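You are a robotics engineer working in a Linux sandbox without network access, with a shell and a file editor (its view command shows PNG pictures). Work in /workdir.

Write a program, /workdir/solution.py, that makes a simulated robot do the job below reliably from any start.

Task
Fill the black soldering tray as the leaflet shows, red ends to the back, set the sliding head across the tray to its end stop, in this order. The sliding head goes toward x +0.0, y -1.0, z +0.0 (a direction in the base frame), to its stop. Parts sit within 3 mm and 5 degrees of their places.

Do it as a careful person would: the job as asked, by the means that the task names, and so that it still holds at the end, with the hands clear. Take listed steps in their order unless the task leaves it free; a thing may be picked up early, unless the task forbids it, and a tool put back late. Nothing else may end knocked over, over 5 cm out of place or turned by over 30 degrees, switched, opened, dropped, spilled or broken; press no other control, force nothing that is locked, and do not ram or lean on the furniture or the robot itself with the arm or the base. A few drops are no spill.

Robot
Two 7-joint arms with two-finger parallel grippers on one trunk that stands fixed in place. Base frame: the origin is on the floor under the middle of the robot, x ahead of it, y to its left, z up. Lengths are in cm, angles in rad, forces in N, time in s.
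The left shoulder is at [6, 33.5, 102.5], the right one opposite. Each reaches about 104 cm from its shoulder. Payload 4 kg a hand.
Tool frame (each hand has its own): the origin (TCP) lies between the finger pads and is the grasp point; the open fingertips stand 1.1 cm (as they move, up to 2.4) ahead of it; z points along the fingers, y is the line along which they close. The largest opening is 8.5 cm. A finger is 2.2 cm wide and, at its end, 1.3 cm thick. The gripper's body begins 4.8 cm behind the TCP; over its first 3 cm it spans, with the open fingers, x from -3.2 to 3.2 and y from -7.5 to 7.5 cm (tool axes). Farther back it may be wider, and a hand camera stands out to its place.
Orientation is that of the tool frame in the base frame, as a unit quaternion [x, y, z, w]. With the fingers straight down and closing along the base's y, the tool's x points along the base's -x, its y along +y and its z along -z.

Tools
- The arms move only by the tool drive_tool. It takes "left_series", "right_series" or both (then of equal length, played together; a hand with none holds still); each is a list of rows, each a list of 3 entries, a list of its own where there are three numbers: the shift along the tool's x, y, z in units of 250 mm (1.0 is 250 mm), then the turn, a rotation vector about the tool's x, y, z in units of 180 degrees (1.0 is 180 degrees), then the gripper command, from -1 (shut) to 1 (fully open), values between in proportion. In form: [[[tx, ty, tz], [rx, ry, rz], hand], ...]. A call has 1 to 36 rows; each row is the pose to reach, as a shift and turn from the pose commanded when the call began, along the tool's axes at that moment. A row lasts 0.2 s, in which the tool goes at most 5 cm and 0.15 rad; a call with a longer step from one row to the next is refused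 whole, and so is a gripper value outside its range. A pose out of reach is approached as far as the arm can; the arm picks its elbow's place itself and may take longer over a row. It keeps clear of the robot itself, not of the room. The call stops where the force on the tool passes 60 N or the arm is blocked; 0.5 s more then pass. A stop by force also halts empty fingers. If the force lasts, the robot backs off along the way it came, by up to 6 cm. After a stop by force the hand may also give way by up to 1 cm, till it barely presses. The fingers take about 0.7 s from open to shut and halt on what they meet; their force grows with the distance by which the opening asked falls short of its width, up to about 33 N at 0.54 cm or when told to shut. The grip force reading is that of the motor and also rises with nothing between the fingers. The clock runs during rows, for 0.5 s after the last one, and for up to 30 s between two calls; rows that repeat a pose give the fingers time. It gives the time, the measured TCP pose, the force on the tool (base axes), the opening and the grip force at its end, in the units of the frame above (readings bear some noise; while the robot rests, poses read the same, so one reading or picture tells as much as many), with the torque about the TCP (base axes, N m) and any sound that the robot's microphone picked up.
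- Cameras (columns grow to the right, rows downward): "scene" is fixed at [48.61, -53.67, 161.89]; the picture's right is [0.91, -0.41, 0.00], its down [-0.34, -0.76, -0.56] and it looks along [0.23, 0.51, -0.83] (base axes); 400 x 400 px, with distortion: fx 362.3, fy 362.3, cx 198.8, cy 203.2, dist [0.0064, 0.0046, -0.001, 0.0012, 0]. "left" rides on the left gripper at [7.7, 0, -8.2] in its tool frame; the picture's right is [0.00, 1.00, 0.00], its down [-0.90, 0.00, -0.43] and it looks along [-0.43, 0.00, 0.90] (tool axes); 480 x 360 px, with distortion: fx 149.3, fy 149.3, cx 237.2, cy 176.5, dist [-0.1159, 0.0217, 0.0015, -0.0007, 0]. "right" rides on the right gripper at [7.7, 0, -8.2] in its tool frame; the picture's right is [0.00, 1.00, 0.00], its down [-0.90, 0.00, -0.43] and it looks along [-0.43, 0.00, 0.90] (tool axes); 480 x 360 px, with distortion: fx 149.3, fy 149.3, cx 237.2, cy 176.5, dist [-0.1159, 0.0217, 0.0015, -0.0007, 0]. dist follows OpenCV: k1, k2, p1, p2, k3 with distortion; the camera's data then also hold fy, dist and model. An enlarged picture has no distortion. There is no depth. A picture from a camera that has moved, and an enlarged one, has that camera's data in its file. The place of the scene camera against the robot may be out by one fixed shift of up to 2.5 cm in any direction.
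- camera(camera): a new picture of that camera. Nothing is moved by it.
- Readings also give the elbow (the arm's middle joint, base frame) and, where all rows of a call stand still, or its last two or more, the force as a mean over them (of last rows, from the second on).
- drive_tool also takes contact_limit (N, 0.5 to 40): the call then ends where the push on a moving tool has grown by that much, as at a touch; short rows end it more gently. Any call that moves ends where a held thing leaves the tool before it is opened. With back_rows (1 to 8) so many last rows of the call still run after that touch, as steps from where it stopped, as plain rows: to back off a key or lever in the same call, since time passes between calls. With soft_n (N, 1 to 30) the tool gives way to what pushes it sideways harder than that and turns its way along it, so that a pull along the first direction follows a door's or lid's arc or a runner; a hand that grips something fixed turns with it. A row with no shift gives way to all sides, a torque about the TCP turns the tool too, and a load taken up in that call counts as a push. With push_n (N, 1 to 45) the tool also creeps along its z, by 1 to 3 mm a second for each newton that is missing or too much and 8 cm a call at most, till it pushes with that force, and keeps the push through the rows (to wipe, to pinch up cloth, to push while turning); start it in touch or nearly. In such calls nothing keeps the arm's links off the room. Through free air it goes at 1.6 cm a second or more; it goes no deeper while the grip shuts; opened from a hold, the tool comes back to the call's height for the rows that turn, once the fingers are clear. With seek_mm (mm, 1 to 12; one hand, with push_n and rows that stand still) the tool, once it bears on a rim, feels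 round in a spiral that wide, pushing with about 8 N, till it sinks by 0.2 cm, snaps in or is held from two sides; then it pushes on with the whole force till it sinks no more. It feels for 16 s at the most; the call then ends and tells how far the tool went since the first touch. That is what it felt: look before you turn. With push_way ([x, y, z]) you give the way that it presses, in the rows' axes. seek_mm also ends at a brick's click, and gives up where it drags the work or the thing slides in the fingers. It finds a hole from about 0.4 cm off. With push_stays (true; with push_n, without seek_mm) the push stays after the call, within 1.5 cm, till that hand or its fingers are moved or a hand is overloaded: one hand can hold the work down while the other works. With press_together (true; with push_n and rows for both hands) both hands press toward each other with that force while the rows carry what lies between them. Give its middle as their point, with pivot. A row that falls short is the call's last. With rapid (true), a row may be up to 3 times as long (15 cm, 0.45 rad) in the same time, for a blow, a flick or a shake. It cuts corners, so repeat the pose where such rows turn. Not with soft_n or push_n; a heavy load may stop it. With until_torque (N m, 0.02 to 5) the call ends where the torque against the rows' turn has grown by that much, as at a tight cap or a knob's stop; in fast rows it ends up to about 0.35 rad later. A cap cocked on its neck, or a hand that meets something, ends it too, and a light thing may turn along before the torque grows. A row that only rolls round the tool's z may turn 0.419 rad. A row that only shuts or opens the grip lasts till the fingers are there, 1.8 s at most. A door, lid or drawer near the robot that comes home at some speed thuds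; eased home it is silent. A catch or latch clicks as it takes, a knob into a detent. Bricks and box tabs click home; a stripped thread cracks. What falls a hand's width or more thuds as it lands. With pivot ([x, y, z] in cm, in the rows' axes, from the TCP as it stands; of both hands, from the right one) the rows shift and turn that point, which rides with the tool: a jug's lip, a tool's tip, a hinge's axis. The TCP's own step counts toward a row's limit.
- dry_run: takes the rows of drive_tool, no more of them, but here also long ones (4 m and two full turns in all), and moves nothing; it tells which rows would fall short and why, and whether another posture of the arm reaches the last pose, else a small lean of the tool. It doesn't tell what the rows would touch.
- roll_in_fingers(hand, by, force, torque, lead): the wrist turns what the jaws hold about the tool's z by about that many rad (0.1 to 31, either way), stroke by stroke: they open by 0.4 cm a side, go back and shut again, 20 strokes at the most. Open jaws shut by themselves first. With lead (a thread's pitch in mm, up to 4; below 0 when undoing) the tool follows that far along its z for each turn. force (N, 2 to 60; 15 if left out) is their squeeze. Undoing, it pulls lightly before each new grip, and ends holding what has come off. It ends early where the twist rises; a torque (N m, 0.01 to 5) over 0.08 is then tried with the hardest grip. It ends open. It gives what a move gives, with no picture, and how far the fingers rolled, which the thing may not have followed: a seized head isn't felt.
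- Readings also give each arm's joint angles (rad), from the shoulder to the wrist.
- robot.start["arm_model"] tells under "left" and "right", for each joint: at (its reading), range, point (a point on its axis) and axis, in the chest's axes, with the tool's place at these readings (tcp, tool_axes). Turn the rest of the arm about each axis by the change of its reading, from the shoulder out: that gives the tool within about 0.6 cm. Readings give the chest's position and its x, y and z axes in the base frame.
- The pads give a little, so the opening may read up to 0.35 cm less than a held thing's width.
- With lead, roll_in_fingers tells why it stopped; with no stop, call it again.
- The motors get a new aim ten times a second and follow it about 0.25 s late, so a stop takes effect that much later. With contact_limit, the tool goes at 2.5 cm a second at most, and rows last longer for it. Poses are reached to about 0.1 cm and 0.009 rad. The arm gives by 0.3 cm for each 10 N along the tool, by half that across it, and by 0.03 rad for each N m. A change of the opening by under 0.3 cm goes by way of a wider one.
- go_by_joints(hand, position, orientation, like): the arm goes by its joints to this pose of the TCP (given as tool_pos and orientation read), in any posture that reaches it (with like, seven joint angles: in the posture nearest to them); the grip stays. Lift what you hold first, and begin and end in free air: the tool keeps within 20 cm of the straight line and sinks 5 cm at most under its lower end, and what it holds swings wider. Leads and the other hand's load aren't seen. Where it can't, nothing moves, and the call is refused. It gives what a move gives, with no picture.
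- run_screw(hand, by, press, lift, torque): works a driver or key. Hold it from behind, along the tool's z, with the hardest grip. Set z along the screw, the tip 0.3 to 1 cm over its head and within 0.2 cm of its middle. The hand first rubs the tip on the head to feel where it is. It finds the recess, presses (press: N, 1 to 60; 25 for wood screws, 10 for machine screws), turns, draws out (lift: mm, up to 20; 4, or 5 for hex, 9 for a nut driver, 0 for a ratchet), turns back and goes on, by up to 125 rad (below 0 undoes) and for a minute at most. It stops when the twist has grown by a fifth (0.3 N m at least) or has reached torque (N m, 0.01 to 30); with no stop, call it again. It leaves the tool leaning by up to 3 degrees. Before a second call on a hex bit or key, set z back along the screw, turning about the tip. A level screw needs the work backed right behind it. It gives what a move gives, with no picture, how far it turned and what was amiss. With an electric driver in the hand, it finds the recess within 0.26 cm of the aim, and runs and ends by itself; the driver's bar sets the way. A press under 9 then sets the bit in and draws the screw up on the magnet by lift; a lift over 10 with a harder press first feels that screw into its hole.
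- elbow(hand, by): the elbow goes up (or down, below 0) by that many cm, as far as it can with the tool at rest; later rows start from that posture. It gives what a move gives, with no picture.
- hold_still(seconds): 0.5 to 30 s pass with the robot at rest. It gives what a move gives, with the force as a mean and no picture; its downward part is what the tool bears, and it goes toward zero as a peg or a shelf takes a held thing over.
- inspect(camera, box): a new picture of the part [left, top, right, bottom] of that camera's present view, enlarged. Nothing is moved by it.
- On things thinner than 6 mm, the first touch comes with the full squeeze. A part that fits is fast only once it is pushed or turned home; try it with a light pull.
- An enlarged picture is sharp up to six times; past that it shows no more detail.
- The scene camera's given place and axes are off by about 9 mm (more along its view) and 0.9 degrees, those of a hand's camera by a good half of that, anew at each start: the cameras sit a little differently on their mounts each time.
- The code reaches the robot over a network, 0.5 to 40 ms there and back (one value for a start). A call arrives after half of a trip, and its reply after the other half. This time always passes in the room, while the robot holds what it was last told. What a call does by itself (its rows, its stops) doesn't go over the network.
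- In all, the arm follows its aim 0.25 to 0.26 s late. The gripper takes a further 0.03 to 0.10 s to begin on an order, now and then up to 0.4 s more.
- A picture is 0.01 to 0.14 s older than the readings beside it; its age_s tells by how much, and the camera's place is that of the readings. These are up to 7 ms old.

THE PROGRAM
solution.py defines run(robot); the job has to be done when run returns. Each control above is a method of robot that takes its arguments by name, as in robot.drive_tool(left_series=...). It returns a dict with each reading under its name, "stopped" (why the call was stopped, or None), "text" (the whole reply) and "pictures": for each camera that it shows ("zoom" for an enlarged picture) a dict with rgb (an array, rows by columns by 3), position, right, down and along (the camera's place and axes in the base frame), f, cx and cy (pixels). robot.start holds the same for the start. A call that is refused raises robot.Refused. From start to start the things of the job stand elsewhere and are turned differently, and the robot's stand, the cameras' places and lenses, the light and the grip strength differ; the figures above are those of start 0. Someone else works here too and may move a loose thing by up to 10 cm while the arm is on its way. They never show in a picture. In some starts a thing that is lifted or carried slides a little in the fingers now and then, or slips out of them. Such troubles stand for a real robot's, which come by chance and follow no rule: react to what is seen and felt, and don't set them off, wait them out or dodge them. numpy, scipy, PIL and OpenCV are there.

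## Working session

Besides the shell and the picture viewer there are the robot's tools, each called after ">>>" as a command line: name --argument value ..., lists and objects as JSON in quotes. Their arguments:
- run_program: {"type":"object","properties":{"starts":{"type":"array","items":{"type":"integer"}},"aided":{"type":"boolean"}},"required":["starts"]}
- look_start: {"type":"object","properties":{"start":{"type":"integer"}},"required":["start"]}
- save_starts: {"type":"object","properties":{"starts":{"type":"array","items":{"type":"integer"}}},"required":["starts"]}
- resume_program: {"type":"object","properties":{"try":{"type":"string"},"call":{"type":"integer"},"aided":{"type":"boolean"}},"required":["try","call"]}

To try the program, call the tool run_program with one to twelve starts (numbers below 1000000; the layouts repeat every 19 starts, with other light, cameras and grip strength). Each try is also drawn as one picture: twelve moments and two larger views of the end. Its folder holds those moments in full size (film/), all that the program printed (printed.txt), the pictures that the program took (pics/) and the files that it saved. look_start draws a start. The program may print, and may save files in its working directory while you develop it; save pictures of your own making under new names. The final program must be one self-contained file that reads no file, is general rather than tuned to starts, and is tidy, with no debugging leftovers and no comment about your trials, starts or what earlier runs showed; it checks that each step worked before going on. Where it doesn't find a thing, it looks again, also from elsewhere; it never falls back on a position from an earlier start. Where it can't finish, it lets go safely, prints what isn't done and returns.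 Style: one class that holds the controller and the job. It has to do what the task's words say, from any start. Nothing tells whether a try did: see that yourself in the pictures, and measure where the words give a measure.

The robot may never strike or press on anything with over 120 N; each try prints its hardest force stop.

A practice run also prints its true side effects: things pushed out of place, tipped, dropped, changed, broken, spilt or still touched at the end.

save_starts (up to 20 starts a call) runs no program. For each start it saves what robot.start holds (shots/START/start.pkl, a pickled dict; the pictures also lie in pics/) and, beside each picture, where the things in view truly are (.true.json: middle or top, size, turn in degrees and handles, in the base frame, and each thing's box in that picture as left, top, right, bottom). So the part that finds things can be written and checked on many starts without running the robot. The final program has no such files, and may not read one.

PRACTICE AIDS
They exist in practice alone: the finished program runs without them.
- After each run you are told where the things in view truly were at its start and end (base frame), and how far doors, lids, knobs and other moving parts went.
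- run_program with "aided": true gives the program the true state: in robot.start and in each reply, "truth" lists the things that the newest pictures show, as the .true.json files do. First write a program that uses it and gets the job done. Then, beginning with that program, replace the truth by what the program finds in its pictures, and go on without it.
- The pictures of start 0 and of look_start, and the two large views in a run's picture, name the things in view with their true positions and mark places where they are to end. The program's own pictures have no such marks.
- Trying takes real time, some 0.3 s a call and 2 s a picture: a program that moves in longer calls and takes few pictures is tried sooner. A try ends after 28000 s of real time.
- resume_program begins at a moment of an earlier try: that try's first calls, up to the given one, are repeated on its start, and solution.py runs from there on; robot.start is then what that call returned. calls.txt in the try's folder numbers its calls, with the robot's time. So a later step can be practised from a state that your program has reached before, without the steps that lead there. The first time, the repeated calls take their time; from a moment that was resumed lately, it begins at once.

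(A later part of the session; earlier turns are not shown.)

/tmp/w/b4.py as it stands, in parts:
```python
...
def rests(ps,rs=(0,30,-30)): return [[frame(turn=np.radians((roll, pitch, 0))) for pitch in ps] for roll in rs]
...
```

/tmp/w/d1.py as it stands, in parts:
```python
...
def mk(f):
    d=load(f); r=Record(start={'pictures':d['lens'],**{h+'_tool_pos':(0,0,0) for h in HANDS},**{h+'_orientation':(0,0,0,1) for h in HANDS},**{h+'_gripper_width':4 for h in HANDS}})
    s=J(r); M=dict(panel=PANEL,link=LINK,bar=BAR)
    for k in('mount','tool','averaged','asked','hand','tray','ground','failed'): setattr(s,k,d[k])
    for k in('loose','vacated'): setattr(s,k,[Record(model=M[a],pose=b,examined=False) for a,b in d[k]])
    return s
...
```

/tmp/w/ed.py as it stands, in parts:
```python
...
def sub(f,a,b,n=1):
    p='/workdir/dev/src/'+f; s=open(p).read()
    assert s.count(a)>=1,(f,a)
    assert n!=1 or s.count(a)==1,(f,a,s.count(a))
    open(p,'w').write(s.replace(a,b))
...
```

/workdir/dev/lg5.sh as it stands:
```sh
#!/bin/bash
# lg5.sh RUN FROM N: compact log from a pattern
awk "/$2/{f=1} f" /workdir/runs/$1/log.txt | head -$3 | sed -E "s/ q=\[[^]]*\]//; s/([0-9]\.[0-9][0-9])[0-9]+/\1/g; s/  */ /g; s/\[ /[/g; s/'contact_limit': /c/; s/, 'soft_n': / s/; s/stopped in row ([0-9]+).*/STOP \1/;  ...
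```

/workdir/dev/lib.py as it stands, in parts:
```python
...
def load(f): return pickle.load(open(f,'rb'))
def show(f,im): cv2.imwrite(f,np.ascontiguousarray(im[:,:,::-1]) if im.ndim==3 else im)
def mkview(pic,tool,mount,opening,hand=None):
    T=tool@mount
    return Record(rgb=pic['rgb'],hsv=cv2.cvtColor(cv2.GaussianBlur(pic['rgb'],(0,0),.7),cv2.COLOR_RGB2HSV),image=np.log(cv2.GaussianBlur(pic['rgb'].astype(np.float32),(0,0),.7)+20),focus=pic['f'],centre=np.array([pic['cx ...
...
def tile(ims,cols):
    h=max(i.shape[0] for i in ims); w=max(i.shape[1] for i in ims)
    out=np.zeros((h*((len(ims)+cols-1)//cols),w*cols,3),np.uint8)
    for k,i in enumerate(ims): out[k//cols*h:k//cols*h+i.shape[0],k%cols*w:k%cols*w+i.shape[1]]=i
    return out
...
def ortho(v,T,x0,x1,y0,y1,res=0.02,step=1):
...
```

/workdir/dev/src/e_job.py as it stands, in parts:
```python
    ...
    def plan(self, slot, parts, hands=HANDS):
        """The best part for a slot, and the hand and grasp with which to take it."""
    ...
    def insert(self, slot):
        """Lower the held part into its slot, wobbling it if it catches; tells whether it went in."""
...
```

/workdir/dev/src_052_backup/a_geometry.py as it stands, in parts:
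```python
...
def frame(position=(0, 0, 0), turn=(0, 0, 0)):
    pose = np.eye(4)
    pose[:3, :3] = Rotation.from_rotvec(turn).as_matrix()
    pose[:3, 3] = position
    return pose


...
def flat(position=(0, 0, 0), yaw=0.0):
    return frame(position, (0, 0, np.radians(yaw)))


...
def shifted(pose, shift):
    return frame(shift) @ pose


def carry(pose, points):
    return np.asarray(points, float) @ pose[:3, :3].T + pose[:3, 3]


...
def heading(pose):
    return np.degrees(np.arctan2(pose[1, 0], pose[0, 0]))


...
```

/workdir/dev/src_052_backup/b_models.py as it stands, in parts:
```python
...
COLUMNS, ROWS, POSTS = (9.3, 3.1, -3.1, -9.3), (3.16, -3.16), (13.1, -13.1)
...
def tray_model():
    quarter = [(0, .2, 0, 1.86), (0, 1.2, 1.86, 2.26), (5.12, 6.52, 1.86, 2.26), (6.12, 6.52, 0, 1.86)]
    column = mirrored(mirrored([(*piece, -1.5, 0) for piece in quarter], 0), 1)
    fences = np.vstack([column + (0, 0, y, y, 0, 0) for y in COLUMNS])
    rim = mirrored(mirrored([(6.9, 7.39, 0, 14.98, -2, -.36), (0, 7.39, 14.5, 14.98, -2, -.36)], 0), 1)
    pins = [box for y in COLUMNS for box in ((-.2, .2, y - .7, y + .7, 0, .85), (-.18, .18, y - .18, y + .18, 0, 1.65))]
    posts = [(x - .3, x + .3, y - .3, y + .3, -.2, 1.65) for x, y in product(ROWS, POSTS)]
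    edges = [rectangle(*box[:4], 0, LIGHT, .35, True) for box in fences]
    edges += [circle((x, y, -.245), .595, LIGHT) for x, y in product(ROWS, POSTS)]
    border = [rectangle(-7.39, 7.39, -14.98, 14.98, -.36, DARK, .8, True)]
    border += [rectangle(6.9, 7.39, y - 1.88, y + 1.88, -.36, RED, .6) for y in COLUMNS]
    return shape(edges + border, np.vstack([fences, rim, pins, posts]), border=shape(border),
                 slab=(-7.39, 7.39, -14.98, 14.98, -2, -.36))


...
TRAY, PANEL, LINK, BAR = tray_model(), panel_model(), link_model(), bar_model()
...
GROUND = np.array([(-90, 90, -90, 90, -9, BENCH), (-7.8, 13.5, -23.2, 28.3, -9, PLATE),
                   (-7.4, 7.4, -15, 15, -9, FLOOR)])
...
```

>>> run_program --starts '[27,28,29,30,31,32]' --aided true

```text
start 27: the program ran to its end; ended at 674 s after 201 calls; force stops 0; side effects: none; picture: runs/053_start27/film.png
truly, at the start (base frame, cm): red-ended solar panel middle [57.6, 26.8, 75.5], turned 177.0 degrees; red-ended solar panel middle [57.3, 20.1, 75.5], turned 179.0 degrees; red-ended solar panel middle [57.0, 13.4, 75.5], turned -2.0 degrees; red-ended solar panel middle [56.7, 6.7, 75.5], turned 176.0 degrees; red-ended solar panel middle [56.4, 0.0, 75.5], turned -4.0 degrees; red-ended solar panel middle [56.1, -6.6, 75.5], turned 177.0 degrees; red-ended solar panel middle [55.7, -13.3, 75.5], turned 175.0 degrees; red-ended solar panel middle [55.4, -20.0, 75.5], turned -3.0 degrees; copper link middle [63.8, 31.8, 74.7], turned 25.0 degrees; copper link middle [77.1, 35.8, 74.7], turned 5.0 degrees; copper link middle [72.2, 33.6, 74.7], turned -2.0 degrees; copper link middle [73.9, 29.5, 74.7], turned -1.0 degrees; hold-down bar middle [65.2, -29.1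, 74.6], turned 7.0 degrees; hold-down bar middle [74.2, -39.7, 74.6], turned 3.0 degrees; sliding head middle [76.1, 21.0, 85.6], slid to 0.0 (shut 0.0, open 41.0); red test lead middle [59.5, 47.8, 74.3]
truly, at the end (base frame, cm): red-ended solar panel middle [57.6, 26.8, 75.5], turned 177.0 degrees; red-ended solar panel middle [57.3, 20.1, 75.5], turned 179.0 degrees; red-ended solar panel middle [57.0, 13.4, 75.5], turned -2.0 degrees; red-ended solar panel middle [72.7, 5.2, 76.5], turned -178.0 degrees; red-ended solar panel middle [56.4, 0.0, 75.5], turned -4.0 degrees; red-ended solar panel middle [56.1, -6.6, 75.5], turned 177.0 degrees; red-ended solar panel middle [55.7, -13.3, 75.5], turned 175.0 degrees; red-ended solar panel middle [55.4, -20.0, 75.5], turned -3.0 degrees; copper link middle [63.8, 31.8, 74.7], turned 25.0 degrees; copper link middle [77.1, 35.8, 74.7], turned 5.0 degrees; copper link middle [72.2, 33.6, 74.7], turned -2.0 degrees; copper link middle [73.9, 29.5, 74.7], turned -1.0 degrees; hold-down bar middle [65.2, -29.1, 74.6], turned 7.0 degrees; hold-down bar middle [74.2, -39.7, 74.6], turned 3.0 degrees; sliding head middle [76.1, 21.0, 85.6], slid to 0.0 (shut 0.0, open 41.0); red test lead middle [59.5, 47.8, 74.3]
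truly, parts that move: sliding head slides from 0 (shut) to 410 (open) mm: 0 at the start, 0 to 0 on the way, 0 at the end
Not done: a panel would not go into its place. Parts not in place: panel, panel, panel, panel, panel, panel, panel, panel, link, link, link, link, bar, bar. The head is not at its stop.

start 28: the program ran to its end; ended at 906 s after 377 calls; force stops 0; side effects: none; picture: runs/053_start28/film.png
truly, at the start (base frame, cm): red-ended solar panel middle [56.8, 30.9, 75.5], turned 177.0 degrees; red-ended solar panel middle [56.5, 24.2, 75.5], turned 179.0 degrees; red-ended solar panel middle [56.1, 17.5, 75.5], turned -2.0 degrees; red-ended solar panel middle [55.8, 10.8, 75.5], turned 176.0 degrees; red-ended solar panel middle [55.5, 4.2, 75.5], turned -4.0 degrees; red-ended solar panel middle [55.1, -2.5, 75.5], turned 177.0 degrees; red-ended solar panel middle [54.8, -9.2, 75.5], turned 175.0 degrees; red-ended solar panel middle [54.5, -15.9, 75.5], turned -3.0 degrees; copper link middle [66.0, 34.9, 74.7], turned 8.0 degrees; copper link middle [70.6, 31.7, 74.7], turned 19.0 degrees; copper link middle [84.6, 29.6, 74.7], turned 16.0 degrees; copper link middle [76.7, 31.3, 74.7], turned -1.0 degrees; hold-down bar middle [66.5, -29.3, 74.6], turned -2.0 degrees; hold-down bar middle [75.1, -38.1, 74.6], turned 23.0 degrees; sliding head middle [76.1, 21.0, 85.6], slid to 0.0 (shut 0.0, open 41.0); long panel board middle [55.6, 7.5, 74.7], turned -93.0 degrees
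truly, at the end (base frame, cm): red-ended solar panel middle [67.3, 1.1, 76.1], turned -179.0 degrees; red-ended solar panel middle [67.3, -5.1, 76.1], turned 180.0 degrees; red-ended solar panel middle [67.4, 7.2, 76.1], turned -180.0 degrees; red-ended solar panel middle [73.7, 7.2, 76.1], turned -180.0 degrees; red-ended solar panel middle [67.4, -11.3, 76.1], turned -180.0 degrees; red-ended solar panel middle [73.7, 1.1, 76.1], turned 180.0 degrees; red-ended solar panel middle [73.7, -5.1, 76.1], turned 180.0 degrees; red-ended solar panel middle [73.7, -11.3, 76.1], turned 180.0 degrees; copper link middle [70.6, -5.2, 77.0], turned -90.0 degrees; copper link middle [70.4, 1.1, 77.0], turned -90.0 degrees; copper link middle [70.5, -11.3, 77.0], turned -90.0 degrees; copper link middle [70.6, 7.2, 77.0], turned -90.0 degrees; hold-down bar middle [73.6, -2.0, 76.9], turned -90.0 degrees; hold-down bar middle [67.4, -2.1, 76.9], turned 90.0 degrees; sliding head middle [76.1, -20.0, 85.6], slid to 41.0 (shut 0.0, open 41.0); red test lead middle [59.5, 47.8, 74.3]
truly, parts that move: sliding head slides from 0 (shut) to 410 (open) mm: 0 at the start, 0 to 410 on the way, 410 at the end
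Done: the tray is filled and the head stands at its stop.

start 29: the program ran to its end; ended at 916 s after 231 calls; force stops 0; side effects: none; picture: runs/053_start29/film.png
truly, at the start (base frame, cm): red-ended solar panel middle [57.7, 33.8, 75.5], turned 179.0 degrees; red-ended solar panel middle [57.6, 27.1, 75.5], turned -179.0 degrees; red-ended solar panel middle [57.5, 20.4, 75.5], turned 0.0 degrees; red-ended solar panel middle [57.4, 13.7, 75.5], turned 178.0 degrees; red-ended solar panel middle [57.3, 7.0, 75.5], turned -2.0 degrees; red-ended solar panel middle [57.3, 0.3, 75.5], turned 179.0 degrees; red-ended solar panel middle [57.2, -6.4, 75.5], turned 177.0 degrees; red-ended solar panel middle [57.1, -13.1, 75.5], turned -1.0 degrees; copper link middle [63.7, 33.4, 74.7], turned -12.0 degrees; copper link middle [64.3, 28.6, 74.7], turned 13.0 degrees; copper link middle [86.4, 28.9, 74.7], turned 23.0 degrees; copper link middle [77.9, 32.9, 74.7], turned 31.0 degrees; hold-down bar middle [73.8, -29.1, 74.6], turned 8.0 degrees; hold-down bar middle [74.8, -36.9, 74.6], turned 9.0 degrees; sliding head middle [76.1, 21.0, 85.6], slid to 0.0 (shut 0.0, open 41.0); long panel board middle [57.4, 10.4, 74.7], turned -91.0 degrees
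truly, at the end (base frame, cm): red-ended solar panel middle [57.7, 33.8, 75.5], turned 179.0 degrees; red-ended solar panel middle [57.6, 27.1, 75.5], turned -179.0 degrees; red-ended solar panel middle [57.5, 20.4, 75.5], turned 0.0 degrees; red-ended solar panel middle [73.6, 7.3, 76.1], turned 180.0 degrees; red-ended solar panel middle [57.3, 7.0, 75.5], turned -2.0 degrees; red-ended solar panel middle [73.6, 1.1, 76.1], turned 180.0 degrees; red-ended solar panel middle [68.3, -7.3, 76.4], turned 179.0 degrees; red-ended solar panel middle [57.1, -13.1, 75.5], turned -1.0 degrees; copper link middle [63.7, 33.4, 74.7], turned -12.0 degrees; copper link middle [64.3, 28.6, 74.7], turned 13.0 degrees; copper link middle [86.4, 28.9, 74.7], turned 23.0 degrees; copper link middle [77.9, 32.9, 74.7], turned 31.0 degrees; hold-down bar middle [73.8, -29.1, 74.6], turned 8.0 degrees; hold-down bar middle [74.8, -36.9, 74.6], turned 9.0 degrees; sliding head middle [76.1, 21.0, 85.6], slid to 0.0 (shut 0.0, open 41.0); red test lead middle [59.5, 47.8, 74.3]
truly, parts that move: sliding head slides from 0 (shut) to 410 (open) mm: 0 at the start, 0 to 0 on the way, 0 at the end
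Not done: a panel would not go into its place. Parts not in place: panel, panel, panel, panel, panel, panel, link, link, link, link, bar, bar. The head is not at its stop.

start 30: the program ran to its end; ended at 778 s after 317 calls; force stops 0; side effects: none; picture: runs/053_start30/film.png
truly, at the start (base frame, cm): red-ended solar panel middle [56.6, 31.5, 75.5], turned -180.0 degrees; red-ended solar panel middle [56.6, 24.8, 75.5], turned -178.0 degrees; red-ended solar panel middle [56.7, 18.1, 75.5], turned 1.0 degrees; red-ended solar panel middle [56.7, 11.4, 75.5], turned 179.0 degrees; red-ended solar panel middle [56.8, 4.7, 75.5], turned -1.0 degrees; red-ended solar panel middle [56.8, -2.0, 75.5], turned -180.0 degrees; red-ended solar panel middle [56.9, -8.7, 75.5], turned 178.0 degrees; red-ended solar panel middle [57.0, -15.4, 75.5], turned 0.0 degrees; copper link middle [70.2, 36.0, 74.7], turned -21.0 degrees; copper link middle [69.9, 30.4, 74.7], turned -2.0 degrees; copper link middle [77.4, 31.8, 74.7], turned 13.0 degrees; copper link middle [93.8, 24.6, 74.7], turned 18.0 degrees; hold-down bar middle [69.8, -29.3, 74.6], turned -9.0 degrees; hold-down bar middle [68.9, -36.3, 74.6], turned -5.0 degrees; sliding head middle [76.1, 21.0, 85.6], slid to 0.0 (shut 0.0, open 41.0); red test lead middle [59.5, 47.8, 74.3]
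truly, at the end (base frame, cm): red-ended solar panel middle [67.3, 1.0, 76.1], turned 180.0 degrees; red-ended solar panel middle [67.3, -5.1, 76.1], turned -180.0 degrees; red-ended solar panel middle [67.4, 7.2, 76.1], turned 180.0 degrees; red-ended solar panel middle [73.7, 7.3, 76.1], turned 180.0 degrees; red-ended solar panel middle [67.3, -11.3, 76.1], turned 180.0 degrees; red-ended solar panel middle [73.7, 1.1, 76.1], turned 180.0 degrees; red-ended solar panel middle [73.7, -5.1, 76.1], turned -179.0 degrees; red-ended solar panel middle [73.7, -11.3, 76.1], turned 180.0 degrees; copper link middle [70.5, 1.0, 77.0], turned -90.0 degrees; copper link middle [70.6, 7.3, 77.0], turned -90.0 degrees; copper link middle [70.5, -5.0, 77.0], turned -91.0 degrees; copper link middle [70.5, -11.3, 77.0], turned -90.0 degrees; hold-down bar middle [73.7, -2.1, 76.9], turned -90.0 degrees; hold-down bar middle [67.3, -2.1, 76.9], turned -90.0 degrees; sliding head middle [76.1, -20.0, 85.6], slid to 41.0 (shut 0.0, open 41.0); red test lead middle [59.5, 47.8, 74.3]
truly, parts that move: sliding head slides from 0 (shut) to 410 (open) mm: 0 at the start, 0 to 410 on the way, 410 at the end
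Done: the tray is filled and the head stands at its stop.

start 31: the program ran to its end; ended at 931 s after 385 calls; force stops 0; side effects: none; picture: runs/053_start31/film.png
truly, at the start (base frame, cm): red-ended solar panel middle [53.7, 26.2, 75.5], turned -177.0 degrees; red-ended solar panel middle [54.0, 19.5, 75.5], turned -175.0 degrees; red-ended solar panel middle [54.3, 12.8, 75.5], turned 4.0 degrees; red-ended solar panel middle [54.6, 6.1, 75.5], turned -178.0 degrees; red-ended solar panel middle [54.9, -0.6, 75.5], turned 2.0 degrees; red-ended solar panel middle [55.2, -7.3, 75.5], turned -177.0 degrees; red-ended solar panel middle [55.5, -14.0, 75.5], turned -179.0 degrees; red-ended solar panel middle [55.8, -20.6, 75.5], turned 3.0 degrees; copper link middle [63.0, 34.5, 74.7], turned -13.0 degrees; copper link middle [70.2, 33.9, 74.7], turned -29.0 degrees; copper link middle [85.2, 32.1, 74.7], turned 27.0 degrees; copper link middle [89.2, 24.4, 74.7], turned 36.0 degrees; hold-down bar middle [65.2, -28.0, 74.6], turned 2.0 degrees; hold-down bar middle [72.9, -38.7, 74.6], turned 18.0 degrees; sliding head middle [76.1, 21.0, 85.6], slid to 0.0 (shut 0.0, open 41.0); long panel board middle [54.8, 2.8, 74.7], turned -87.0 degrees
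truly, at the end (base frame, cm): red-ended solar panel middle [67.3, 1.1, 76.1], turned -180.0 degrees; red-ended solar panel middle [73.7, 1.1, 76.1], turned 179.0 degrees; red-ended solar panel middle [67.4, 7.3, 76.1], turned 180.0 degrees; red-ended solar panel middle [73.7, 7.3, 76.1], turned -180.0 degrees; red-ended solar panel middle [67.4, -5.1, 76.1], turned -180.0 degrees; red-ended solar panel middle [73.7, -5.1, 76.1], turned 180.0 degrees; red-ended solar panel middle [73.7, -11.3, 76.1], turned -180.0 degrees; red-ended solar panel middle [67.3, -11.3, 76.1], turned -180.0 degrees; copper link middle [70.6, 1.0, 77.0], turned -90.0 degrees; copper link middle [70.6, 7.3, 77.0], turned -90.0 degrees; copper link middle [70.5, -5.1, 77.0], turned -90.0 degrees; copper link middle [70.5, -11.4, 77.0], turned -90.0 degrees; hold-down bar middle [73.7, -2.0, 76.9], turned 90.0 degrees; hold-down bar middle [67.3, -2.1, 76.9], turned 90.0 degrees; sliding head middle [76.1, -20.0, 85.6], slid to 41.0 (shut 0.0, open 41.0); red test lead middle [59.5, 47.8, 74.3]
truly, parts that move: sliding head slides from 0 (shut) to 410 (open) mm: 0 at the start, 0 to 410 on the way, 410 at the end
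Done: the tray is filled and the head stands at its stop.

start 32: the program ran to its end; ended at 740 s after 315 calls; force stops 0; side effects: none; picture: runs/053_start32/film.png
truly, at the start (base frame, cm): red-ended solar panel middle [56.2, 23.6, 75.5], turned -180.0 degrees; red-ended solar panel middle [56.2, 16.9, 75.5], turned -178.0 degrees; red-ended solar panel middle [56.2, 10.2, 75.5], turned 1.0 degrees; red-ended solar panel middle [56.2, 3.5, 75.5], turned 179.0 degrees; red-ended solar panel middle [56.2, -3.2, 75.5], turned -1.0 degrees; red-ended solar panel middle [56.3, -9.9, 75.5], turned -180.0 degrees; red-ended solar panel middle [56.3, -16.6, 75.5], turned 178.0 degrees; red-ended solar panel middle [56.3, -23.3, 75.5], turned 0.0 degrees; copper link middle [66.5, 29.8, 74.7], turned 24.0 degrees; copper link middle [64.8, 35.9, 74.7], turned 11.0 degrees; copper link middle [71.8, 29.3, 74.7], turned -15.0 degrees; copper link middle [87.7, 31.4, 74.7], turned 4.0 degrees; hold-down bar middle [70.1, -29.9, 74.6], turned 0.0 degrees; hold-down bar middle [79.1, -39.0, 74.6], turned -21.0 degrees; sliding head middle [76.1, 21.0, 85.6], slid to 0.0 (shut 0.0, open 41.0); long panel board middle [56.2, 0.2, 74.7], turned -90.0 degrees
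truly, at the end (base frame, cm): red-ended solar panel middle [67.3, 1.1, 76.1], turned -180.0 degrees; red-ended solar panel middle [73.6, 1.1, 76.1], turned 180.0 degrees; red-ended solar panel middle [67.4, 7.2, 76.1], turned 180.0 degrees; red-ended solar panel middle [73.7, 7.3, 76.1], turned -180.0 degrees; red-ended solar panel middle [67.3, -11.3, 76.1], turned -180.0 degrees; red-ended solar panel middle [73.7, -5.1, 76.1], turned 180.0 degrees; red-ended solar panel middle [73.7, -11.3, 76.1], turned 180.0 degrees; red-ended solar panel middle [67.4, -5.1, 76.1], turned 180.0 degrees; copper link middle [70.6, 7.4, 77.0], turned 90.0 degrees; copper link middle [70.5, -11.3, 77.0], turned -90.0 degrees; copper link middle [70.5, 1.0, 77.0], turned -90.0 degrees; copper link middle [70.6, -5.1, 77.0], turned -90.0 degrees; hold-down bar middle [73.7, -2.1, 76.9], turned 90.0 degrees; hold-down bar middle [67.3, -1.9, 76.9], turned -90.0 degrees; sliding head middle [76.1, -20.0, 85.6], slid to 41.0 (shut 0.0, open 41.0); red test lead middle [59.5, 47.8, 74.3]
truly, parts that move: sliding head slides from 0 (shut) to 410 (open) mm: 0 at the start, 0 to 410 on the way, 410 at the end
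Done: the tray is filled and the head stands at its stop.
```

```bash
cd /workdir; dev/lg5.sh 053_start27 'CHAOS' 90 170; echo; grep -c . runs/053_start27/log.txt
```

```text
# CHAOS drop panel 5 7
 [60] l n=7 p=[73.23, 7.26, 81.5] F=[-0.2, -0.2, 0.2] w=4.76 g=0.0 
 [61] l n=2 p=[73.24, 7.21, 81.51] F=[0.2, 0.3, 0.5] w=4.79 g=0.1 
 [62] l n=1 p=[73.24, 7.21, 81.51] F=[-0.3, 0.7, -0.1] w=0.0 g=17.5 
# MISHAP a part slipped out of the fingers
 [63] l n=6 p=[65.46, 5.85, 92.89] F=[0.1, -0.8, 0.1] w=8.55 g=0.0 
 [64] look 32 survey left [70.5 5.9 74. ] r=16.7
 [65] look 33 notice left [73. 5.1 75.3] r=5.9
# identify panel 1.0 [72.79 5.19 76.41 0.38 0.21 -0.01 ]
# PLAN left panel [72.79 5.19 76.41] cost 6.74 room 0.72 att [21. -13. -5.] 3.6 4.8 [-1. 0.20 4.07]
 [66] l n=1 p=[65.45, 5.81, 92.93] F=[0.0, 0.3, -0.3] w=4.86 g=0.1 
 [67] l n=7 p=[72.37, 4.66, 82.21] F=[-0.5, 0.0, -1.1] w=4.86 g=0.0 
 [68] look 34 sight left [72.8 5.2 76.4] r=5.8
 truth panel [72.7, 5.2, 76.5] -178.0 26
# sight 1.0 [-0.01 0.02 0.06 0.00 0.01 -0.00]
# room now 0.72 stretch 73.09
 [69] l n=18 p=[73.24, 4.33, 79.31] F=[-0.4, 0.1, 0.6] w=4.86 g=0.1 {c4 s30} STOP 15
 [70] l n=6 p=[73.24, 4.35, 79.3] F=[0.9, 1.1, 1.0] w=4.81 g=0.1 {c4 s30} STOP 3
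# approach left 0.99
 [71] l n=7 p=[72.34, 4.54, 82.59] F=[0.0, -0.2, 1.1] w=4.83 g=0.0 {c12 s30} 
# MISHAP a panel could not be gripped
# PLAN left panel [72.80 5.19 76.48] cost 11.38 room 0.66 att [21. -18. -7.] 3.6 4.8 [0.45 -1.51 3.89]
 [72] l n=3 p=[73.88, 2.88, 82.4] F=[0.4, -0.6, -0.2] w=4.83 g=0.0 
 [73] look 35 sight left [72.8 5.2 76.5] r=5.8
 truth panel [72.7, 5.2, 76.5] -178.0 26
# sight 0.97 [-0.1 -0.06 -0.07 -0.00 0.00 0.00]
# room now 0.58 stretch 70.6
 [74] l n=18 p=[73.5, 4.02, 79.35] F=[0.6, 1.2, 0.4] w=4.8 g=0.0 {c7 s3} STOP 17
 [75] l n=7 p=[73.39, 3.86, 79.27] F=[0.7, 0.7, 1.4] w=4.81 g=0.0 {c7 s3} STOP 6
# approach left 1.11
 [76] l n=7 p=[73.65, 2.77, 82.08] F=[-0.2, 0.6, -0.6] w=4.81 g=0.0 {c12 s5} 
# MISHAP a panel could not be gripped
 [77] l n=8 p=[73.65, 2.8, 85.94] F=[0.2, -0.2, 0.2] w=4.81 g=0.3 {c12 s30} 
# PLAN left panel [72.68 5.16 76.41] cost 11.92 room 0.18 att [18. -32. -9.] 3.6 4.8 [0.95 -1.55 3.78]
 [78] l n=5 p=[73.33, 2.82, 82.51] F=[-0.7, 0.1, -0.5] w=4.81 g=0.0 
 [79] look 36 sight left [72.7 5.2 76.4] r=5.8
 truth panel [72.7, 5.2, 76.5] -178.0 26
# sight 0.99 [0.06 -0.03 -0.07 0.01 -0.00 0. ]
# room now 0.06 stretch 63.10
 [80] l n=18 p=[72.62, 3.89, 79.47] F=[0.3, 1.7, 0.9] w=4.81 g=0.1 {c7 s3} STOP 18
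 [81] l n=6 p=[72.61, 3.85, 79.45] F=[-0.7, 1.2, 1.9] w=4.81 g=0.0 {c7 s3} STOP 6
# approach left 0.99
 [82] l n=7 p=[73.26, 2.62, 82.11] F=[-0.1, -0.2, -0.4] w=4.83 g=0.1 {c12 s5} 
# MISHAP a panel could not be gripped
 [83] l n=8 p=[73.27, 2.69, 86.03] F=[0.5, 0.5, -0.8] w=4.83 g=0.0 {c12 s30} 
# PLAN right panel [72.72 5.16 76.31] cost 12.08 room 0.56 att [22. -7. 176.] 3.6 4.8 [1.13 -1.52 3.74]
 [84] l n=17 p=[45.99, 35.12, 105.11] F=[0.5, 0.3, -0.2] w=4.83 g=0.1 
 [85] r n=1 p=[46.12, -35.09, 104.92] F=[-0.6, 0.0, -0.9] w=4.85 g=0.0 
 [86] r n=36 p=[73.95, 2.09, 82.77] F=[0.4, 0.5, 0.4] w=4.85 g=0.0 
 [87] r n=4 p=[74.51, 2.6, 82.2] F=[0.1, 0.0, -0.8] w=4.85 g=0.1 
 [88] look 37 sight right [72.7 5.2 76.3] r=5.8
 truth panel [72.7, 5.2, 76.5] -178.0 26
# sight 1.0 [-0.04 0.08 0.00 -0. -0.00 0.00]
# room now 0.50 stretch 68.62
 [89] r n=18 p=[73.45, 4.02, 79.16] F=[-0.6, -0.4, -0.3] w=4.85 g=0.3 {c7 s3} STOP 18
 [90] r n=4 p=[73.53, 4.16, 79.37] F=[0.0, -0.8, 0.6] w=4.85 g=0.4 {c7 s3} STOP 4
# approach left 0.88
 [91] r n=7 p=[74.34, 2.8, 82.28] F=[0.1, -0.1, 0.4] w=4.85 g=0.1 {c12 s5} 
# MISHAP a panel could not be gripped
 [92] r n=8 p=[74.43, 2.91, 86.17] F=[0.5, 0.6, 0.0] w=4.85 g=0.1 {c12 s30} 
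# PLAN right panel [72.68 5.23 76.36] cost 16.09 room 0.50 att [22. -8. 176.] 3.6 4.8 [1.11 -1.52 3.75]
 [93] r n=3 p=[74.45, 2.77, 82.17] F=[0.4, 0.1, 0.5] w=4.85 g=0.0 
 [94] look 38 sight right [72.7 5.2 76.4] r=5.8
 truth panel [72.7, 5.2, 76.5] -178.0 26
# sight 0.99 [-0.01 0.00 0.13 -0.00 0.00 0.00]
# room now 0.54 stretch 68.78
 [95] r n=18 p=[73.39, 3.98, 79.28] F=[0.1, 0.7, 0.7] w=4.85 g=0.0 {c7 s3} STOP 18
 [96] r n=4 p=[73.48, 4.1, 79.24] F=[0.1, -0.4, 1.0] w=4.85 g=0.2 {c7 s3} STOP 4
# approach left 0.64
 [97] r n=8 p=[74.46, 2.74, 82.45] F=[-0.9, -0.2, 0.6] w=4.85 g=0.1 {c12 s5} 
# MISHAP a panel could not be gripped
# PLAN left panel [72.70 5.19 76.48] cost 15.90 room 0.12 att [21. -18. -6.] 3.6 4.8 [0.93 -1.58 3.77]
 [98] r n=36 p=[46.33, -34.42, 104.52] F=[-0.8, -0.1, 0.4] w=4.85 g=0.0 
 [99] r n=4 p=[46.14, -34.98, 105.04] F=[0.8, 0.4, -0.8] w=4.85 g=0.0 
 [100] l n=17 p=[73.15, 2.58, 82.61] F=[0.1, 0.1, 0.4] w=4.83 g=0.1 
 [101] look 39 sight left [72.7 5.2 76.5] r=5.8
 truth panel [72.7, 5.2, 76.5] -178.0 26
# sight 1.0 [0.18 -0.02 -0.06 -0.00 0.00 -0.00]
# room now 0.21 stretch 70.17
 [102] l n=18 p=[72.6, 4.02, 79.31] F=[0.7, -0.5, 1.5] w=4.83 g=0.1 {c7 s3} STOP 18
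 [103] l n=3 p=[72.56, 3.85, 79.26] F=[1.2, -1.8, 5.5] w=4.84 g=1.0 {c7 s3} 
# approach left 0.30
 [104] l n=8 p=[73.41, 2.79, 82.16] F=[-0.3, 0.2, -0.2] w=4.83 g=0.0 {c12 s5} 
# MISHAP a panel could not be gripped
 [105] l n=8 p=[73.4, 2.79, 86.04] F=[-0.4, 0.3, -0.3] w=4.83 g=0.1 {c12 s30} 
# PLAN left panel [72.86 5.20 76.37] cost 16.11 room 0.28 att [20. -22. -187.] 3.6 4.8 [0.95 -1.57 3.77]
 [106] l n=36 p=[73.88, 2.68, 82.43] F=[0.3, -0.3, 0.6] w=4.83 g=0.0 
 [107] l n=2 p=[73.89, 2.72, 82.39] F=[-0.3, 0.1, 0.6] w=4.83 g=0.0 
 [108] look 40 sight left [72.9 5.2 76.4] r=5.8
 truth panel [72.7, 5.2, 76.5] -178.0 26

352
```

```bash
cd /workdir; awk '/CHAOS/{f=1} f' runs/053_start29/log.txt | grep -E "^#" | sed -E "s/([0-9]\.[0-9][0-9])[0-9]+/\1/g; s/  */ /g" | cut -c1-150 | head -70; cat /tmp/w/v1.py
```

```text
# CHAOS drop panel 5 7
# MISHAP a part slipped out of the fingers
# identify panel 0.97 [73.65 7.30 76.17 -0.00 0.01 -0.00]
# local tray 0.85 [-0.03 -0.01 0.04 0. 0. -0. ]
# SEATED panel 0.98 0.05 [-0.00 0.04 0.00 0.00 0.00 -0.00]
# FILL 1 panel call 72 t 133.2
# PLAN left panel [57.21 0.37 75.54] cost 2.26 room 0.9 att [ 0. -14. -1.] 3.6 4.8 [ 0.03 -0.04 4.2 ]
# sight 0.98 [ 0.04 -0.04 -0.02 -0.00 -0.00 0.00]
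# room now 1.15 stretch 54.49
# approach left -0.00
# local tray 0.88 [-0.12 -0.04 0.06 -0. 0. -0.00]
# hold 0.97 [-0.00 -0.02 0.01 -0.00 -0.00 0.00] [0.00 0.02 1.77]
# INSERT panel wobble 0.0 left 0.00
# local tray 0.94 [-0.11 -0.00 0.01 0. 0. -0.00]
# SEATED panel 0.98 0.06 [-0.04 0.00 -0.02 0.00 0.00 -0.00]
# FILL 2 panel call 85 t 158.8
# PLAN right panel [57.11 -6.35 75.48] cost 2.60 room 0.9 att [ -0. -10. -3.] 3.6 4.8 [ 0.01 -0.00 4.2 ]
# sight 0.95 [ 0.06 -0.02 0.00 -0. 0.00 0.00]
# room now 1.13 stretch 53.46
# approach left -0.00
# CHAOS drop panel 4 7
# MISHAP a part slipped out of the fingers
# identify panel 0.99 [68.19 -7.29 76.28 0.36 -0.21 0.02]
# identify panel 0.12 [57.70 8.50 75.27 1.00 -0.33 -0.51]
# PLAN right panel [68.19 -7.29 76.28] cost 9.26 room 0.48 att [ 18. -53. -6.] 3.6 4.8 [-0.86 -1.49 3.83 ]
# sight 0.98 [ 0.07 0.09 0.09 0.01 -0.01 0.00]
# room now 0.45 stretch 40.97
# approach left 0.82
# MISHAP a panel could not be gripped
# PLAN right panel [68.24 -7.24 76.41] cost 10.31 room 0.27 att [ 21. -38. -3.] 3.6 4.8 [-2.54 -1.36 3.04]
# sight 0.96 [-0.03 -0.01 0.00 -0.00 -0.00 -0.00]
# room now 0.29 stretch 45.46
# approach left 0.75
# MISHAP a panel could not be gripped
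# PLAN right panel [68.20 -7.26 76.40] cost 10.42 room 0.82 att [ 20. 8. 185.] 3.6 4.8 [ 0.54 -1.46 3.9 ]
# sight 1.0 [ 0.08 -0.01 0.05 0.00 0.00 0. ]
# room now 0.76 stretch 67.48
# approach left 1.06
# MISHAP a panel could not be gripped
# PLAN right panel [68.27 -7.29 76.47 ] cost 10.88 room 0.23 att [ 22. -23. -0.] 3.6 4.8 [-1.31 -2.65 2.97]
# sight 0.97 [-0.06 -0.02 -0.05 0.00 -0.00 -0.00]
# room now 0.25 stretch 52.15
# approach left 1.08
# MISHAP a panel could not be gripped
# PLAN right panel [68.22 -7.30 76.39] cost 12.15 room 0.66 att [20. 13. 6.] 3.6 4.8 [-0.88 -1.56 3.79]
# sight 1.0 [ 0.03 0.09 0.06 0.00 -0.00 0.00]
# room now 0.61 stretch 70.36
# approach left 0.66
# MISHAP a panel could not be gripped
# PLAN right panel [68.24 -7.24 76.49] cost 12.50 room 0.44 att [ 22. -18. 180.] 3.6 4.8 [-1.02 -2.69 3.05]
# sight 0.95 [ 0.07 -0.03 -0.10 -0.00 -0.00 0.00]
# room now 0.35 stretch 53.72
# approach left 1.42
# MISHAP a panel could not be gripped
# PLAN right panel [68.33 -7.23 76.40] cost 12.80 room 0.82 att [22. -3. 3.] 3.6 4.8 [-0.19 -1.54 3.9 ]
# sight 1.0 [-0.06 -0.00 0.13 0.00 0.00 -0.00]
# room now 0.75 stretch 61.43
# approach left 0.94
# MISHAP a panel could not be gripped
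# PLAN right panel [68.24 -7.29 76.50] cost 12.47 room 0.25 att [ 21. -38. -4.] 3.6 4.8 [-2.13 -2.56 2.54]
# sight 0.98 [-0.05 0.00 -0.10 0.00 0.00 0.00]
# room now 0.24 stretch 45.34
# approach left 1.59
# MISHAP a panel could not be gripped
# PLAN right panel [68.21 -7.24 76.40] cost 12.89 room 0.22 att [ 22. -33. 178.] 3.6 4.8 [-2.23 -1.46 3.24]
# sight 0.93 [ 0.21 -0.05 0.07 -0.00 -0.00 -0. ]
# room now 0.15 stretch 47.62
# approach left 0.80
# MISHAP a panel could not be gripped
# PLAN right panel [68.41 -7.33 76.49] cost 14.97 room 0.22 att [ 22. -23. -0.] 3.6 4.8 [-1.60 -1.50 3.57]
exec(open('/workdir/dev/lib.py').read())
ims=[]
for a in sys.argv[1:]:
    run,ks=a.split(':')
    for k in ks.split(','):
        d=load(f'/workdir/runs/{run}/v{int(k):03d}.pkl'); im=d['pic']['rgb'].copy()
        s=480/im.shape[1]; im=cv2.resize(im,None,fx=s,fy=s,interpolation=cv2.INTER_AREA)
        cv2.putText(im,f'{run} {k} {d["who"]}',(4,14),0,.45,(255,255,0)); ims.append(im)
show('/tmp/w/a.png',tile(ims,3))
```

```bash
cd /workdir; grep -n "look.*sight" runs/053_start29/log.txt | sed -n 3,9p; python3 /tmp/w/v1.py 053_start27:33,34,37 053_start29:45,46,48
```

```text
145:  [89] look 42 sight right [57.1 -6.4 75.5] r=5.8
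167:  [102] look 46 sight right [68.2 -7.3 76.3] r=5.8
179:  [108] look 47 sight right [68.2 -7.2 76.4] r=5.8
192:  [115] look 48 sight right [68.2 -7.3 76.4] r=5.8
205:  [122] look 49 sight right [68.3 -7.3 76.5] r=5.8
217:  [128] look 50 sight right [68.2 -7.3 76.4] r=5.8
229:  [134] look 51 sight right [68.2 -7.2 76.5] r=5.8
```

View /tmp/w/a.png

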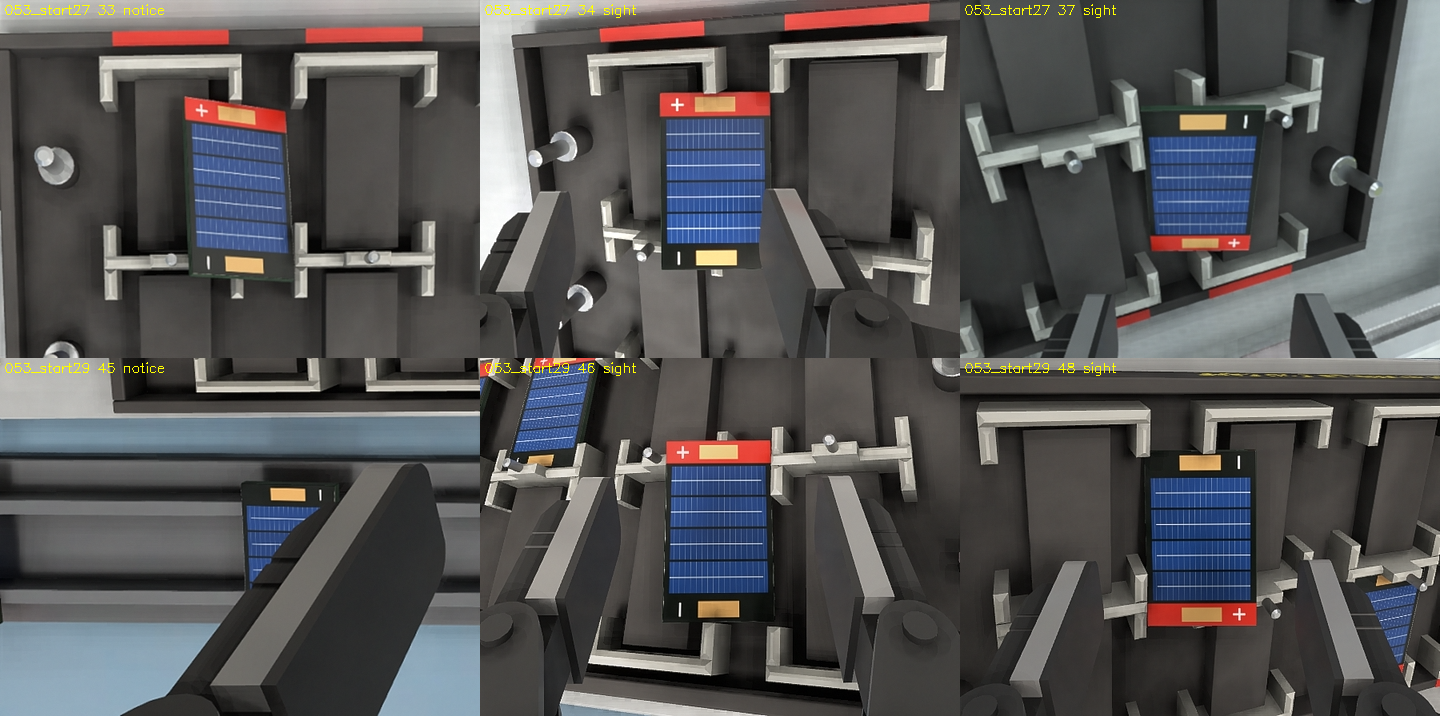

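```bash
cd /workdir; sed -n 40,60p dev/lib.py; cat > /tmp/w/o1.py <<'EOF'
exec(open('/workdir/dev/lib.py').read())
ims=[]
for f in ('053_start27/v033','053_start29/v048'):
    d=load(f'/workdir/runs/{f}.pkl'); v=mkview(d['pic'],d['tool'],d['mount'],d['opening'])
    T=d['tray']@frame((0,0,-.47))
    r=(-1,7.5,0,12.5) if '27' in f else (-7.5,1,-11,1.5)
    im=ortho(v,T,*r,res=.016); ims.append(np.clip(im.astype(float)*1.8,0,255).astype(np.uint8))
show('/tmp/w/a.png',tile(ims,2))
EOF
python3 /tmp/w/o1.py
```

```text
        r=int(round((x1-x)/res)); cv2.putText(im,f'{x:g}',(2,r+4),0,0.35,(255,0,255))
        for y in ys: cv2.circle(im,(int(round((y1-y)/res)),r),1,(255,0,255),-1)
    for y in ys: cv2.putText(im,f'{y:g}',(int(round((y1-y)/res))-6,12),0,0.35,(255,0,255))
    return im
def newview(f,mount=None):
    d=load(f); v=mkview(d['pic'],d['tool'],d['mount'] if mount is None else mount,d['opening'],d['hand']); v.d=d; return v
def status(v,model,P,s,screens=()):
    im=cv2.resize(v.rgb,None,fx=s,fy=s,interpolation=cv2.INTER_CUBIC)
    e,n=shown_edges(v,model,P,screens); overlay(v,carry(P,e[:,:3]),s,(255,0,255),im)
    f=find_edges(v,model,P,.06,screens)
    miss=((pixels(v,carry(P,f.points))-f.spots)*f.normals).sum(1)/f.slack
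    for (u,w),m in zip((f.spots+.5)*s-.5,miss): cv2.circle(im,(int(u*16),int(w*16)),20,(0,255,0) if abs(m)<1 else (0,255,255),-1,16,4)
    return im
```

View /tmp/w/a.png

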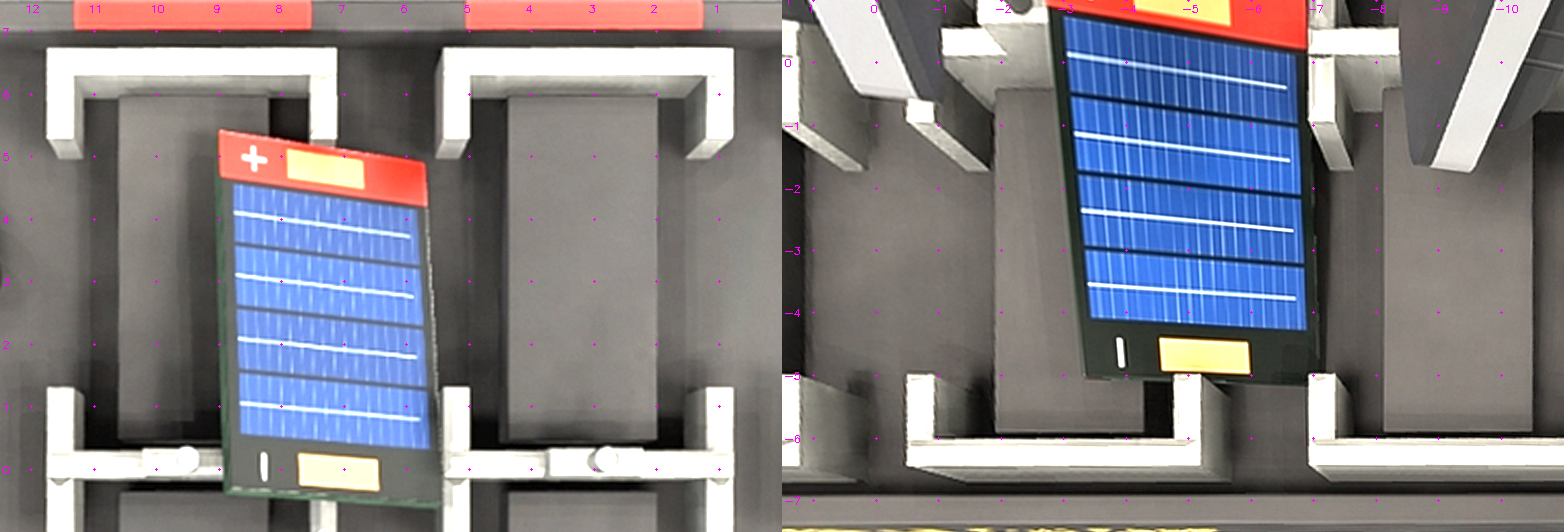

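```bash
cd /workdir; python3 - <<'EOF'
import sys; sys.path.insert(0,'/tmp/w')
from ed import *
sub('b_models.py','''    posts = [(x - .3, x + .3, y - .3, y + .3, -.2, 1.65) for x, y in product(ROWS, POSTS)]
''','''    posts = [(x - .3, x + .3, y - .3, y + .3, -.2, 1.65) for x, y in product(ROWS, POSTS)]
    beds = [(-6, 6, y - 1.2, y + 1.2, -2, -.47) for y in COLUMNS]
''')
sub('b_models.py','np.vstack([fences, rim, pins, posts])','np.vstack([fences, rim, pins, posts, beds])')
EOF
cat > /tmp/w/rest.py <<'EOF'
import os; os.environ['OMP_NUM_THREADS']='1'; os.environ['OPENBLAS_NUM_THREADS']='1'
exec(open('/workdir/dev/lib.py').read())
from scipy.optimize import minimize
R=.05
def field(filled):
    B=list(TRAY.boxes)+list(GROUND)+[(x-.6,x+.6,y-.6,y+.6,-2,-.245) for x,y in product(ROWS,POSTS)]
    for k,(x,y) in enumerate([(ROWS[0],y) for y in COLUMNS]+[(ROWS[1],y) for y in COLUMNS[::-1]]):
        if k<filled: B.append((x-2.9,x+2.9,y-1.8,y+1.8,-1,-.17))
    X,Y=np.meshgrid(np.arange(-15,15,R),np.arange(-22,22,R),indexing='ij'); H=np.full(X.shape,-9.)
    for b in B:
        m=(X>=b[0])&(X<=b[1])&(Y>=b[2])&(Y<=b[3]); H[m]=np.maximum(H[m],b[5])
    return H
HS={n:field(n) for n in range(8)}
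P=np.array(list(product(np.linspace(-2.9,2.9,40),np.linspace(-1.8,1.8,25),[-.15])))
def rest(seed):
    rng=np.random.default_rng(seed); n=int(rng.integers(0,8)); H=HS[n]
    x,y=([(ROWS[0],y) for y in COLUMNS]+[(ROWS[1],y) for y in COLUMNS[::-1]])[n]
    if rng.random()<.6: x+=rng.normal()*1.2; y+=rng.normal()*1.8
    else: x=rng.uniform(-7,4); y+=rng.normal()*3
    yw=rng.normal()*(8 if rng.random()<.7 else 50)
    def pose(t): return frame((x,y,0),(t[0],t[1],0))@flat(yaw=yw)
    def z(t):
        p=carry(pose(t),P); return (H[((p[:,0]+15)/R).round().astype(int),((p[:,1]+22)/R).round().astype(int)]-p[:,2]).max()
    t=np.zeros(2); best=z(t)
    for s in (.05,.03,.015,.007):
        for it in range(60):
            c=[t+s*np.array([np.cos(a),np.sin(a)]) for a in np.arange(32)*np.pi/16]; zs=[z(q) for q in c]
            if min(zs)<best-1e-4 and norm(c[np.argmin(zs)])<1.1: best=min(zs); t=c[np.argmin(zs)]
            else: break
    return n,shifted(pose(t),(0,0,best))
if __name__=='__main__':
    from multiprocessing import Pool
    out=Pool(2).map(rest,range(120)); pickle.dump(out,open('/tmp/w/rests.pkl','wb'))
    print(np.sort([np.degrees(np.arccos(p[2,2])) for n,p in out]).round())
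EOF
time python3 /tmp/w/rest.py
cat > /tmp/w/r2.py <<'EOF'
import os; os.environ['OMP_NUM_THREADS']='1'; os.environ['OPENBLAS_NUM_THREADS']='1'
exec(open('/tmp/w/d1.py').read().split('def case')[0])
RS=load('/tmp/w/rests.pkl')
F=sorted(glob.glob('/workdir/runs/053_start27/state*.pkl'))[0]
T=load(F)['tray']
RS=[(0,inv(T)@frame((72.75,5.19,76.43),(.38,.21,-.01))),(2,inv(T)@frame((68.25,-7.28,76.4),(.36,-.21,.02)))]+RS
def one(k):
    n,p=RS[k]; s=mk(F)
    for i in range(n): s.slots[i].filled=True
    part=Record(model=PANEL,pose=s.tray@p,examined=False); s.loose.append(part)
    t0=time.time(); plan=s.plan(s.slots[n],[part]); tl=np.degrees(np.arccos(p[2,2]))
    head=f'{k:3d} n{n} {p[:3,3].round(1)} yaw {heading(p):.0f} tilt {tl:.0f}'
    if not plan: return -9,head+' NO PLAN'
    g=plan.grasp
    return plan.room,head+f' {plan.hand[0]} c{plan.cost:.1f} room {plan.room:.2f} w{g.width:.1f} o{g.opening} bite {g.bite:.2f} roll {np.degrees(np.arcsin(g.tool[2,1])):.0f} {time.time()-t0:.1f}s'
if __name__=='__main__':
    from multiprocessing import Pool
    out=Pool(2).map(one,range(int(sys.argv[1])),1)
    for k,(r,o) in enumerate(out):
        if r<.2 or k<2: print(o)
    rs=np.array([r for r,o in out]); print(len(rs),'room<0',(rs<0).sum(),'<.1',(rs<.1).sum(),'<.2',(rs<.2).sum())
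EOF
time python3 /tmp/w/r2.py 82
```

```text
[ 0.  0.  0.  0.  0.  0.  0.  0.  0.  0.  0.  0.  0.  0.  0.  0.  0.  0.  0.  0.  0.  0.  0.  0.  0.  0.  0.  0.  0.  0.  0.  0.  0.  0.  0.  3.  3.  3.  3.  3.  3.  5.
  5.  6.  6.  6.  7.  7.  7.  7.  7.  7.  7.  8.  8.  8.  8.  8.  8.  8.  8.  8. 10. 11. 14. 14. 16. 17. 19. 20. 22. 23. 23. 23. 23. 24. 25. 25. 25. 26. 26. 26. 26. 26.
 26. 26. 27. 27. 28. 29. 29. 30. 30. 30. 30. 31. 32. 33. 33. 33. 34. 34. 34. 34. 35. 35. 35. 35. 36. 36. 36. 36. 37. 38. 38. 38. 43. 44. 63. nan]
Still running in the background as job /tmp/bash_jobs.1000/7567bcce3b70 (pid 6644)./tmp/w/rest.py:34: RuntimeWarning: invalid value encountered in arccos
  print(np.sort([np.degrees(np.arccos(p[2,2])) for n,p in out]).round())

real	0m14.290s
user	0m17.370s
sys	0m0.299s
```

```bash
tail -n +4 /tmp/bash_jobs.1000/7567bcce3b70/stdout; cat /tmp/bash_jobs.1000/7567bcce3b70/stderr | tail -4
```

```text
  0 n0 [2.3 7.3 0.1] yaw 2 tilt 25 l c25.5 room -0.17 w3.6 o4.8 bite 0.19 roll 0 10.9s
  1 n2 [-2.2 -5.2  0. ] yaw -1 tilt 24 r c22.8 room -0.08 w5.8 o7.0 bite 0.36 roll 0 24.1s
  6 n5 [-1.2 -1.9  0.8] yaw -7 tilt 36 r c16.8 room -0.07 w3.6 o4.8 bite 0.36 roll 0 32.6s
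  7 n5 [-1.3 -1.8  0.7] yaw 13 tilt 36 r c14.3 room 0.11 w3.6 o4.8 bite 0.36 roll 0 35.3s
 11 n3 [ 1.2 -8.1  0.9] yaw 63 tilt 36 r c11.5 room 0.19 w3.6 o4.8 bite 0.24 roll 0 6.1s
 30 n5 [ 1.4 -4.7  0.8] yaw 5 tilt 26 r c16.9 room 0.08 w3.6 o4.8 bite 0.17 roll 0 8.1s
 31 n7 [-3.4  9.   0.2] yaw 1 tilt 0 l c10.5 room 0.10 w3.6 o4.8 bite 0.72 roll 0 19.9s
 37 n0 [ 4.5 10.6  0. ] yaw 12 tilt 7 l c15.1 room 0.16 w3.6 o4.8 bite 0.17 roll 0 11.7s
 42 n4 [ 3.4 -7.   0.2] yaw -52 tilt 0 r c12.5 room 0.16 w3.6 o4.8 bite 0.19 roll 0 15.5s
 46 n5 [-2.8 -1.1  0.2] yaw 41 tilt 0 r c13.7 room 0.10 w3.6 o4.8 bite 0.36 roll 0 24.1s
 52 n6 [-1.  -1.1  0.5] yaw 14 tilt 17 r c13.2 room 0.08 w3.6 o4.8 bite 0.34 roll 0 27.8s
 65 n3 [-4.8 -9.6  0. ] yaw 10 tilt 7 r c13.3 room 0.20 w3.6 o4.8 bite 0.18 roll 0 18.3s
 73 n7 [-3.3  9.1 -0.1] yaw 4 tilt 5 l c15.7 room -0.06 w3.6 o4.8 bite 0.72 roll 0 16.1s
82 room<0 4 <.1 7 <.2 13

real	11m49.978s
user	22m11.335s
sys	0m51.131s
```

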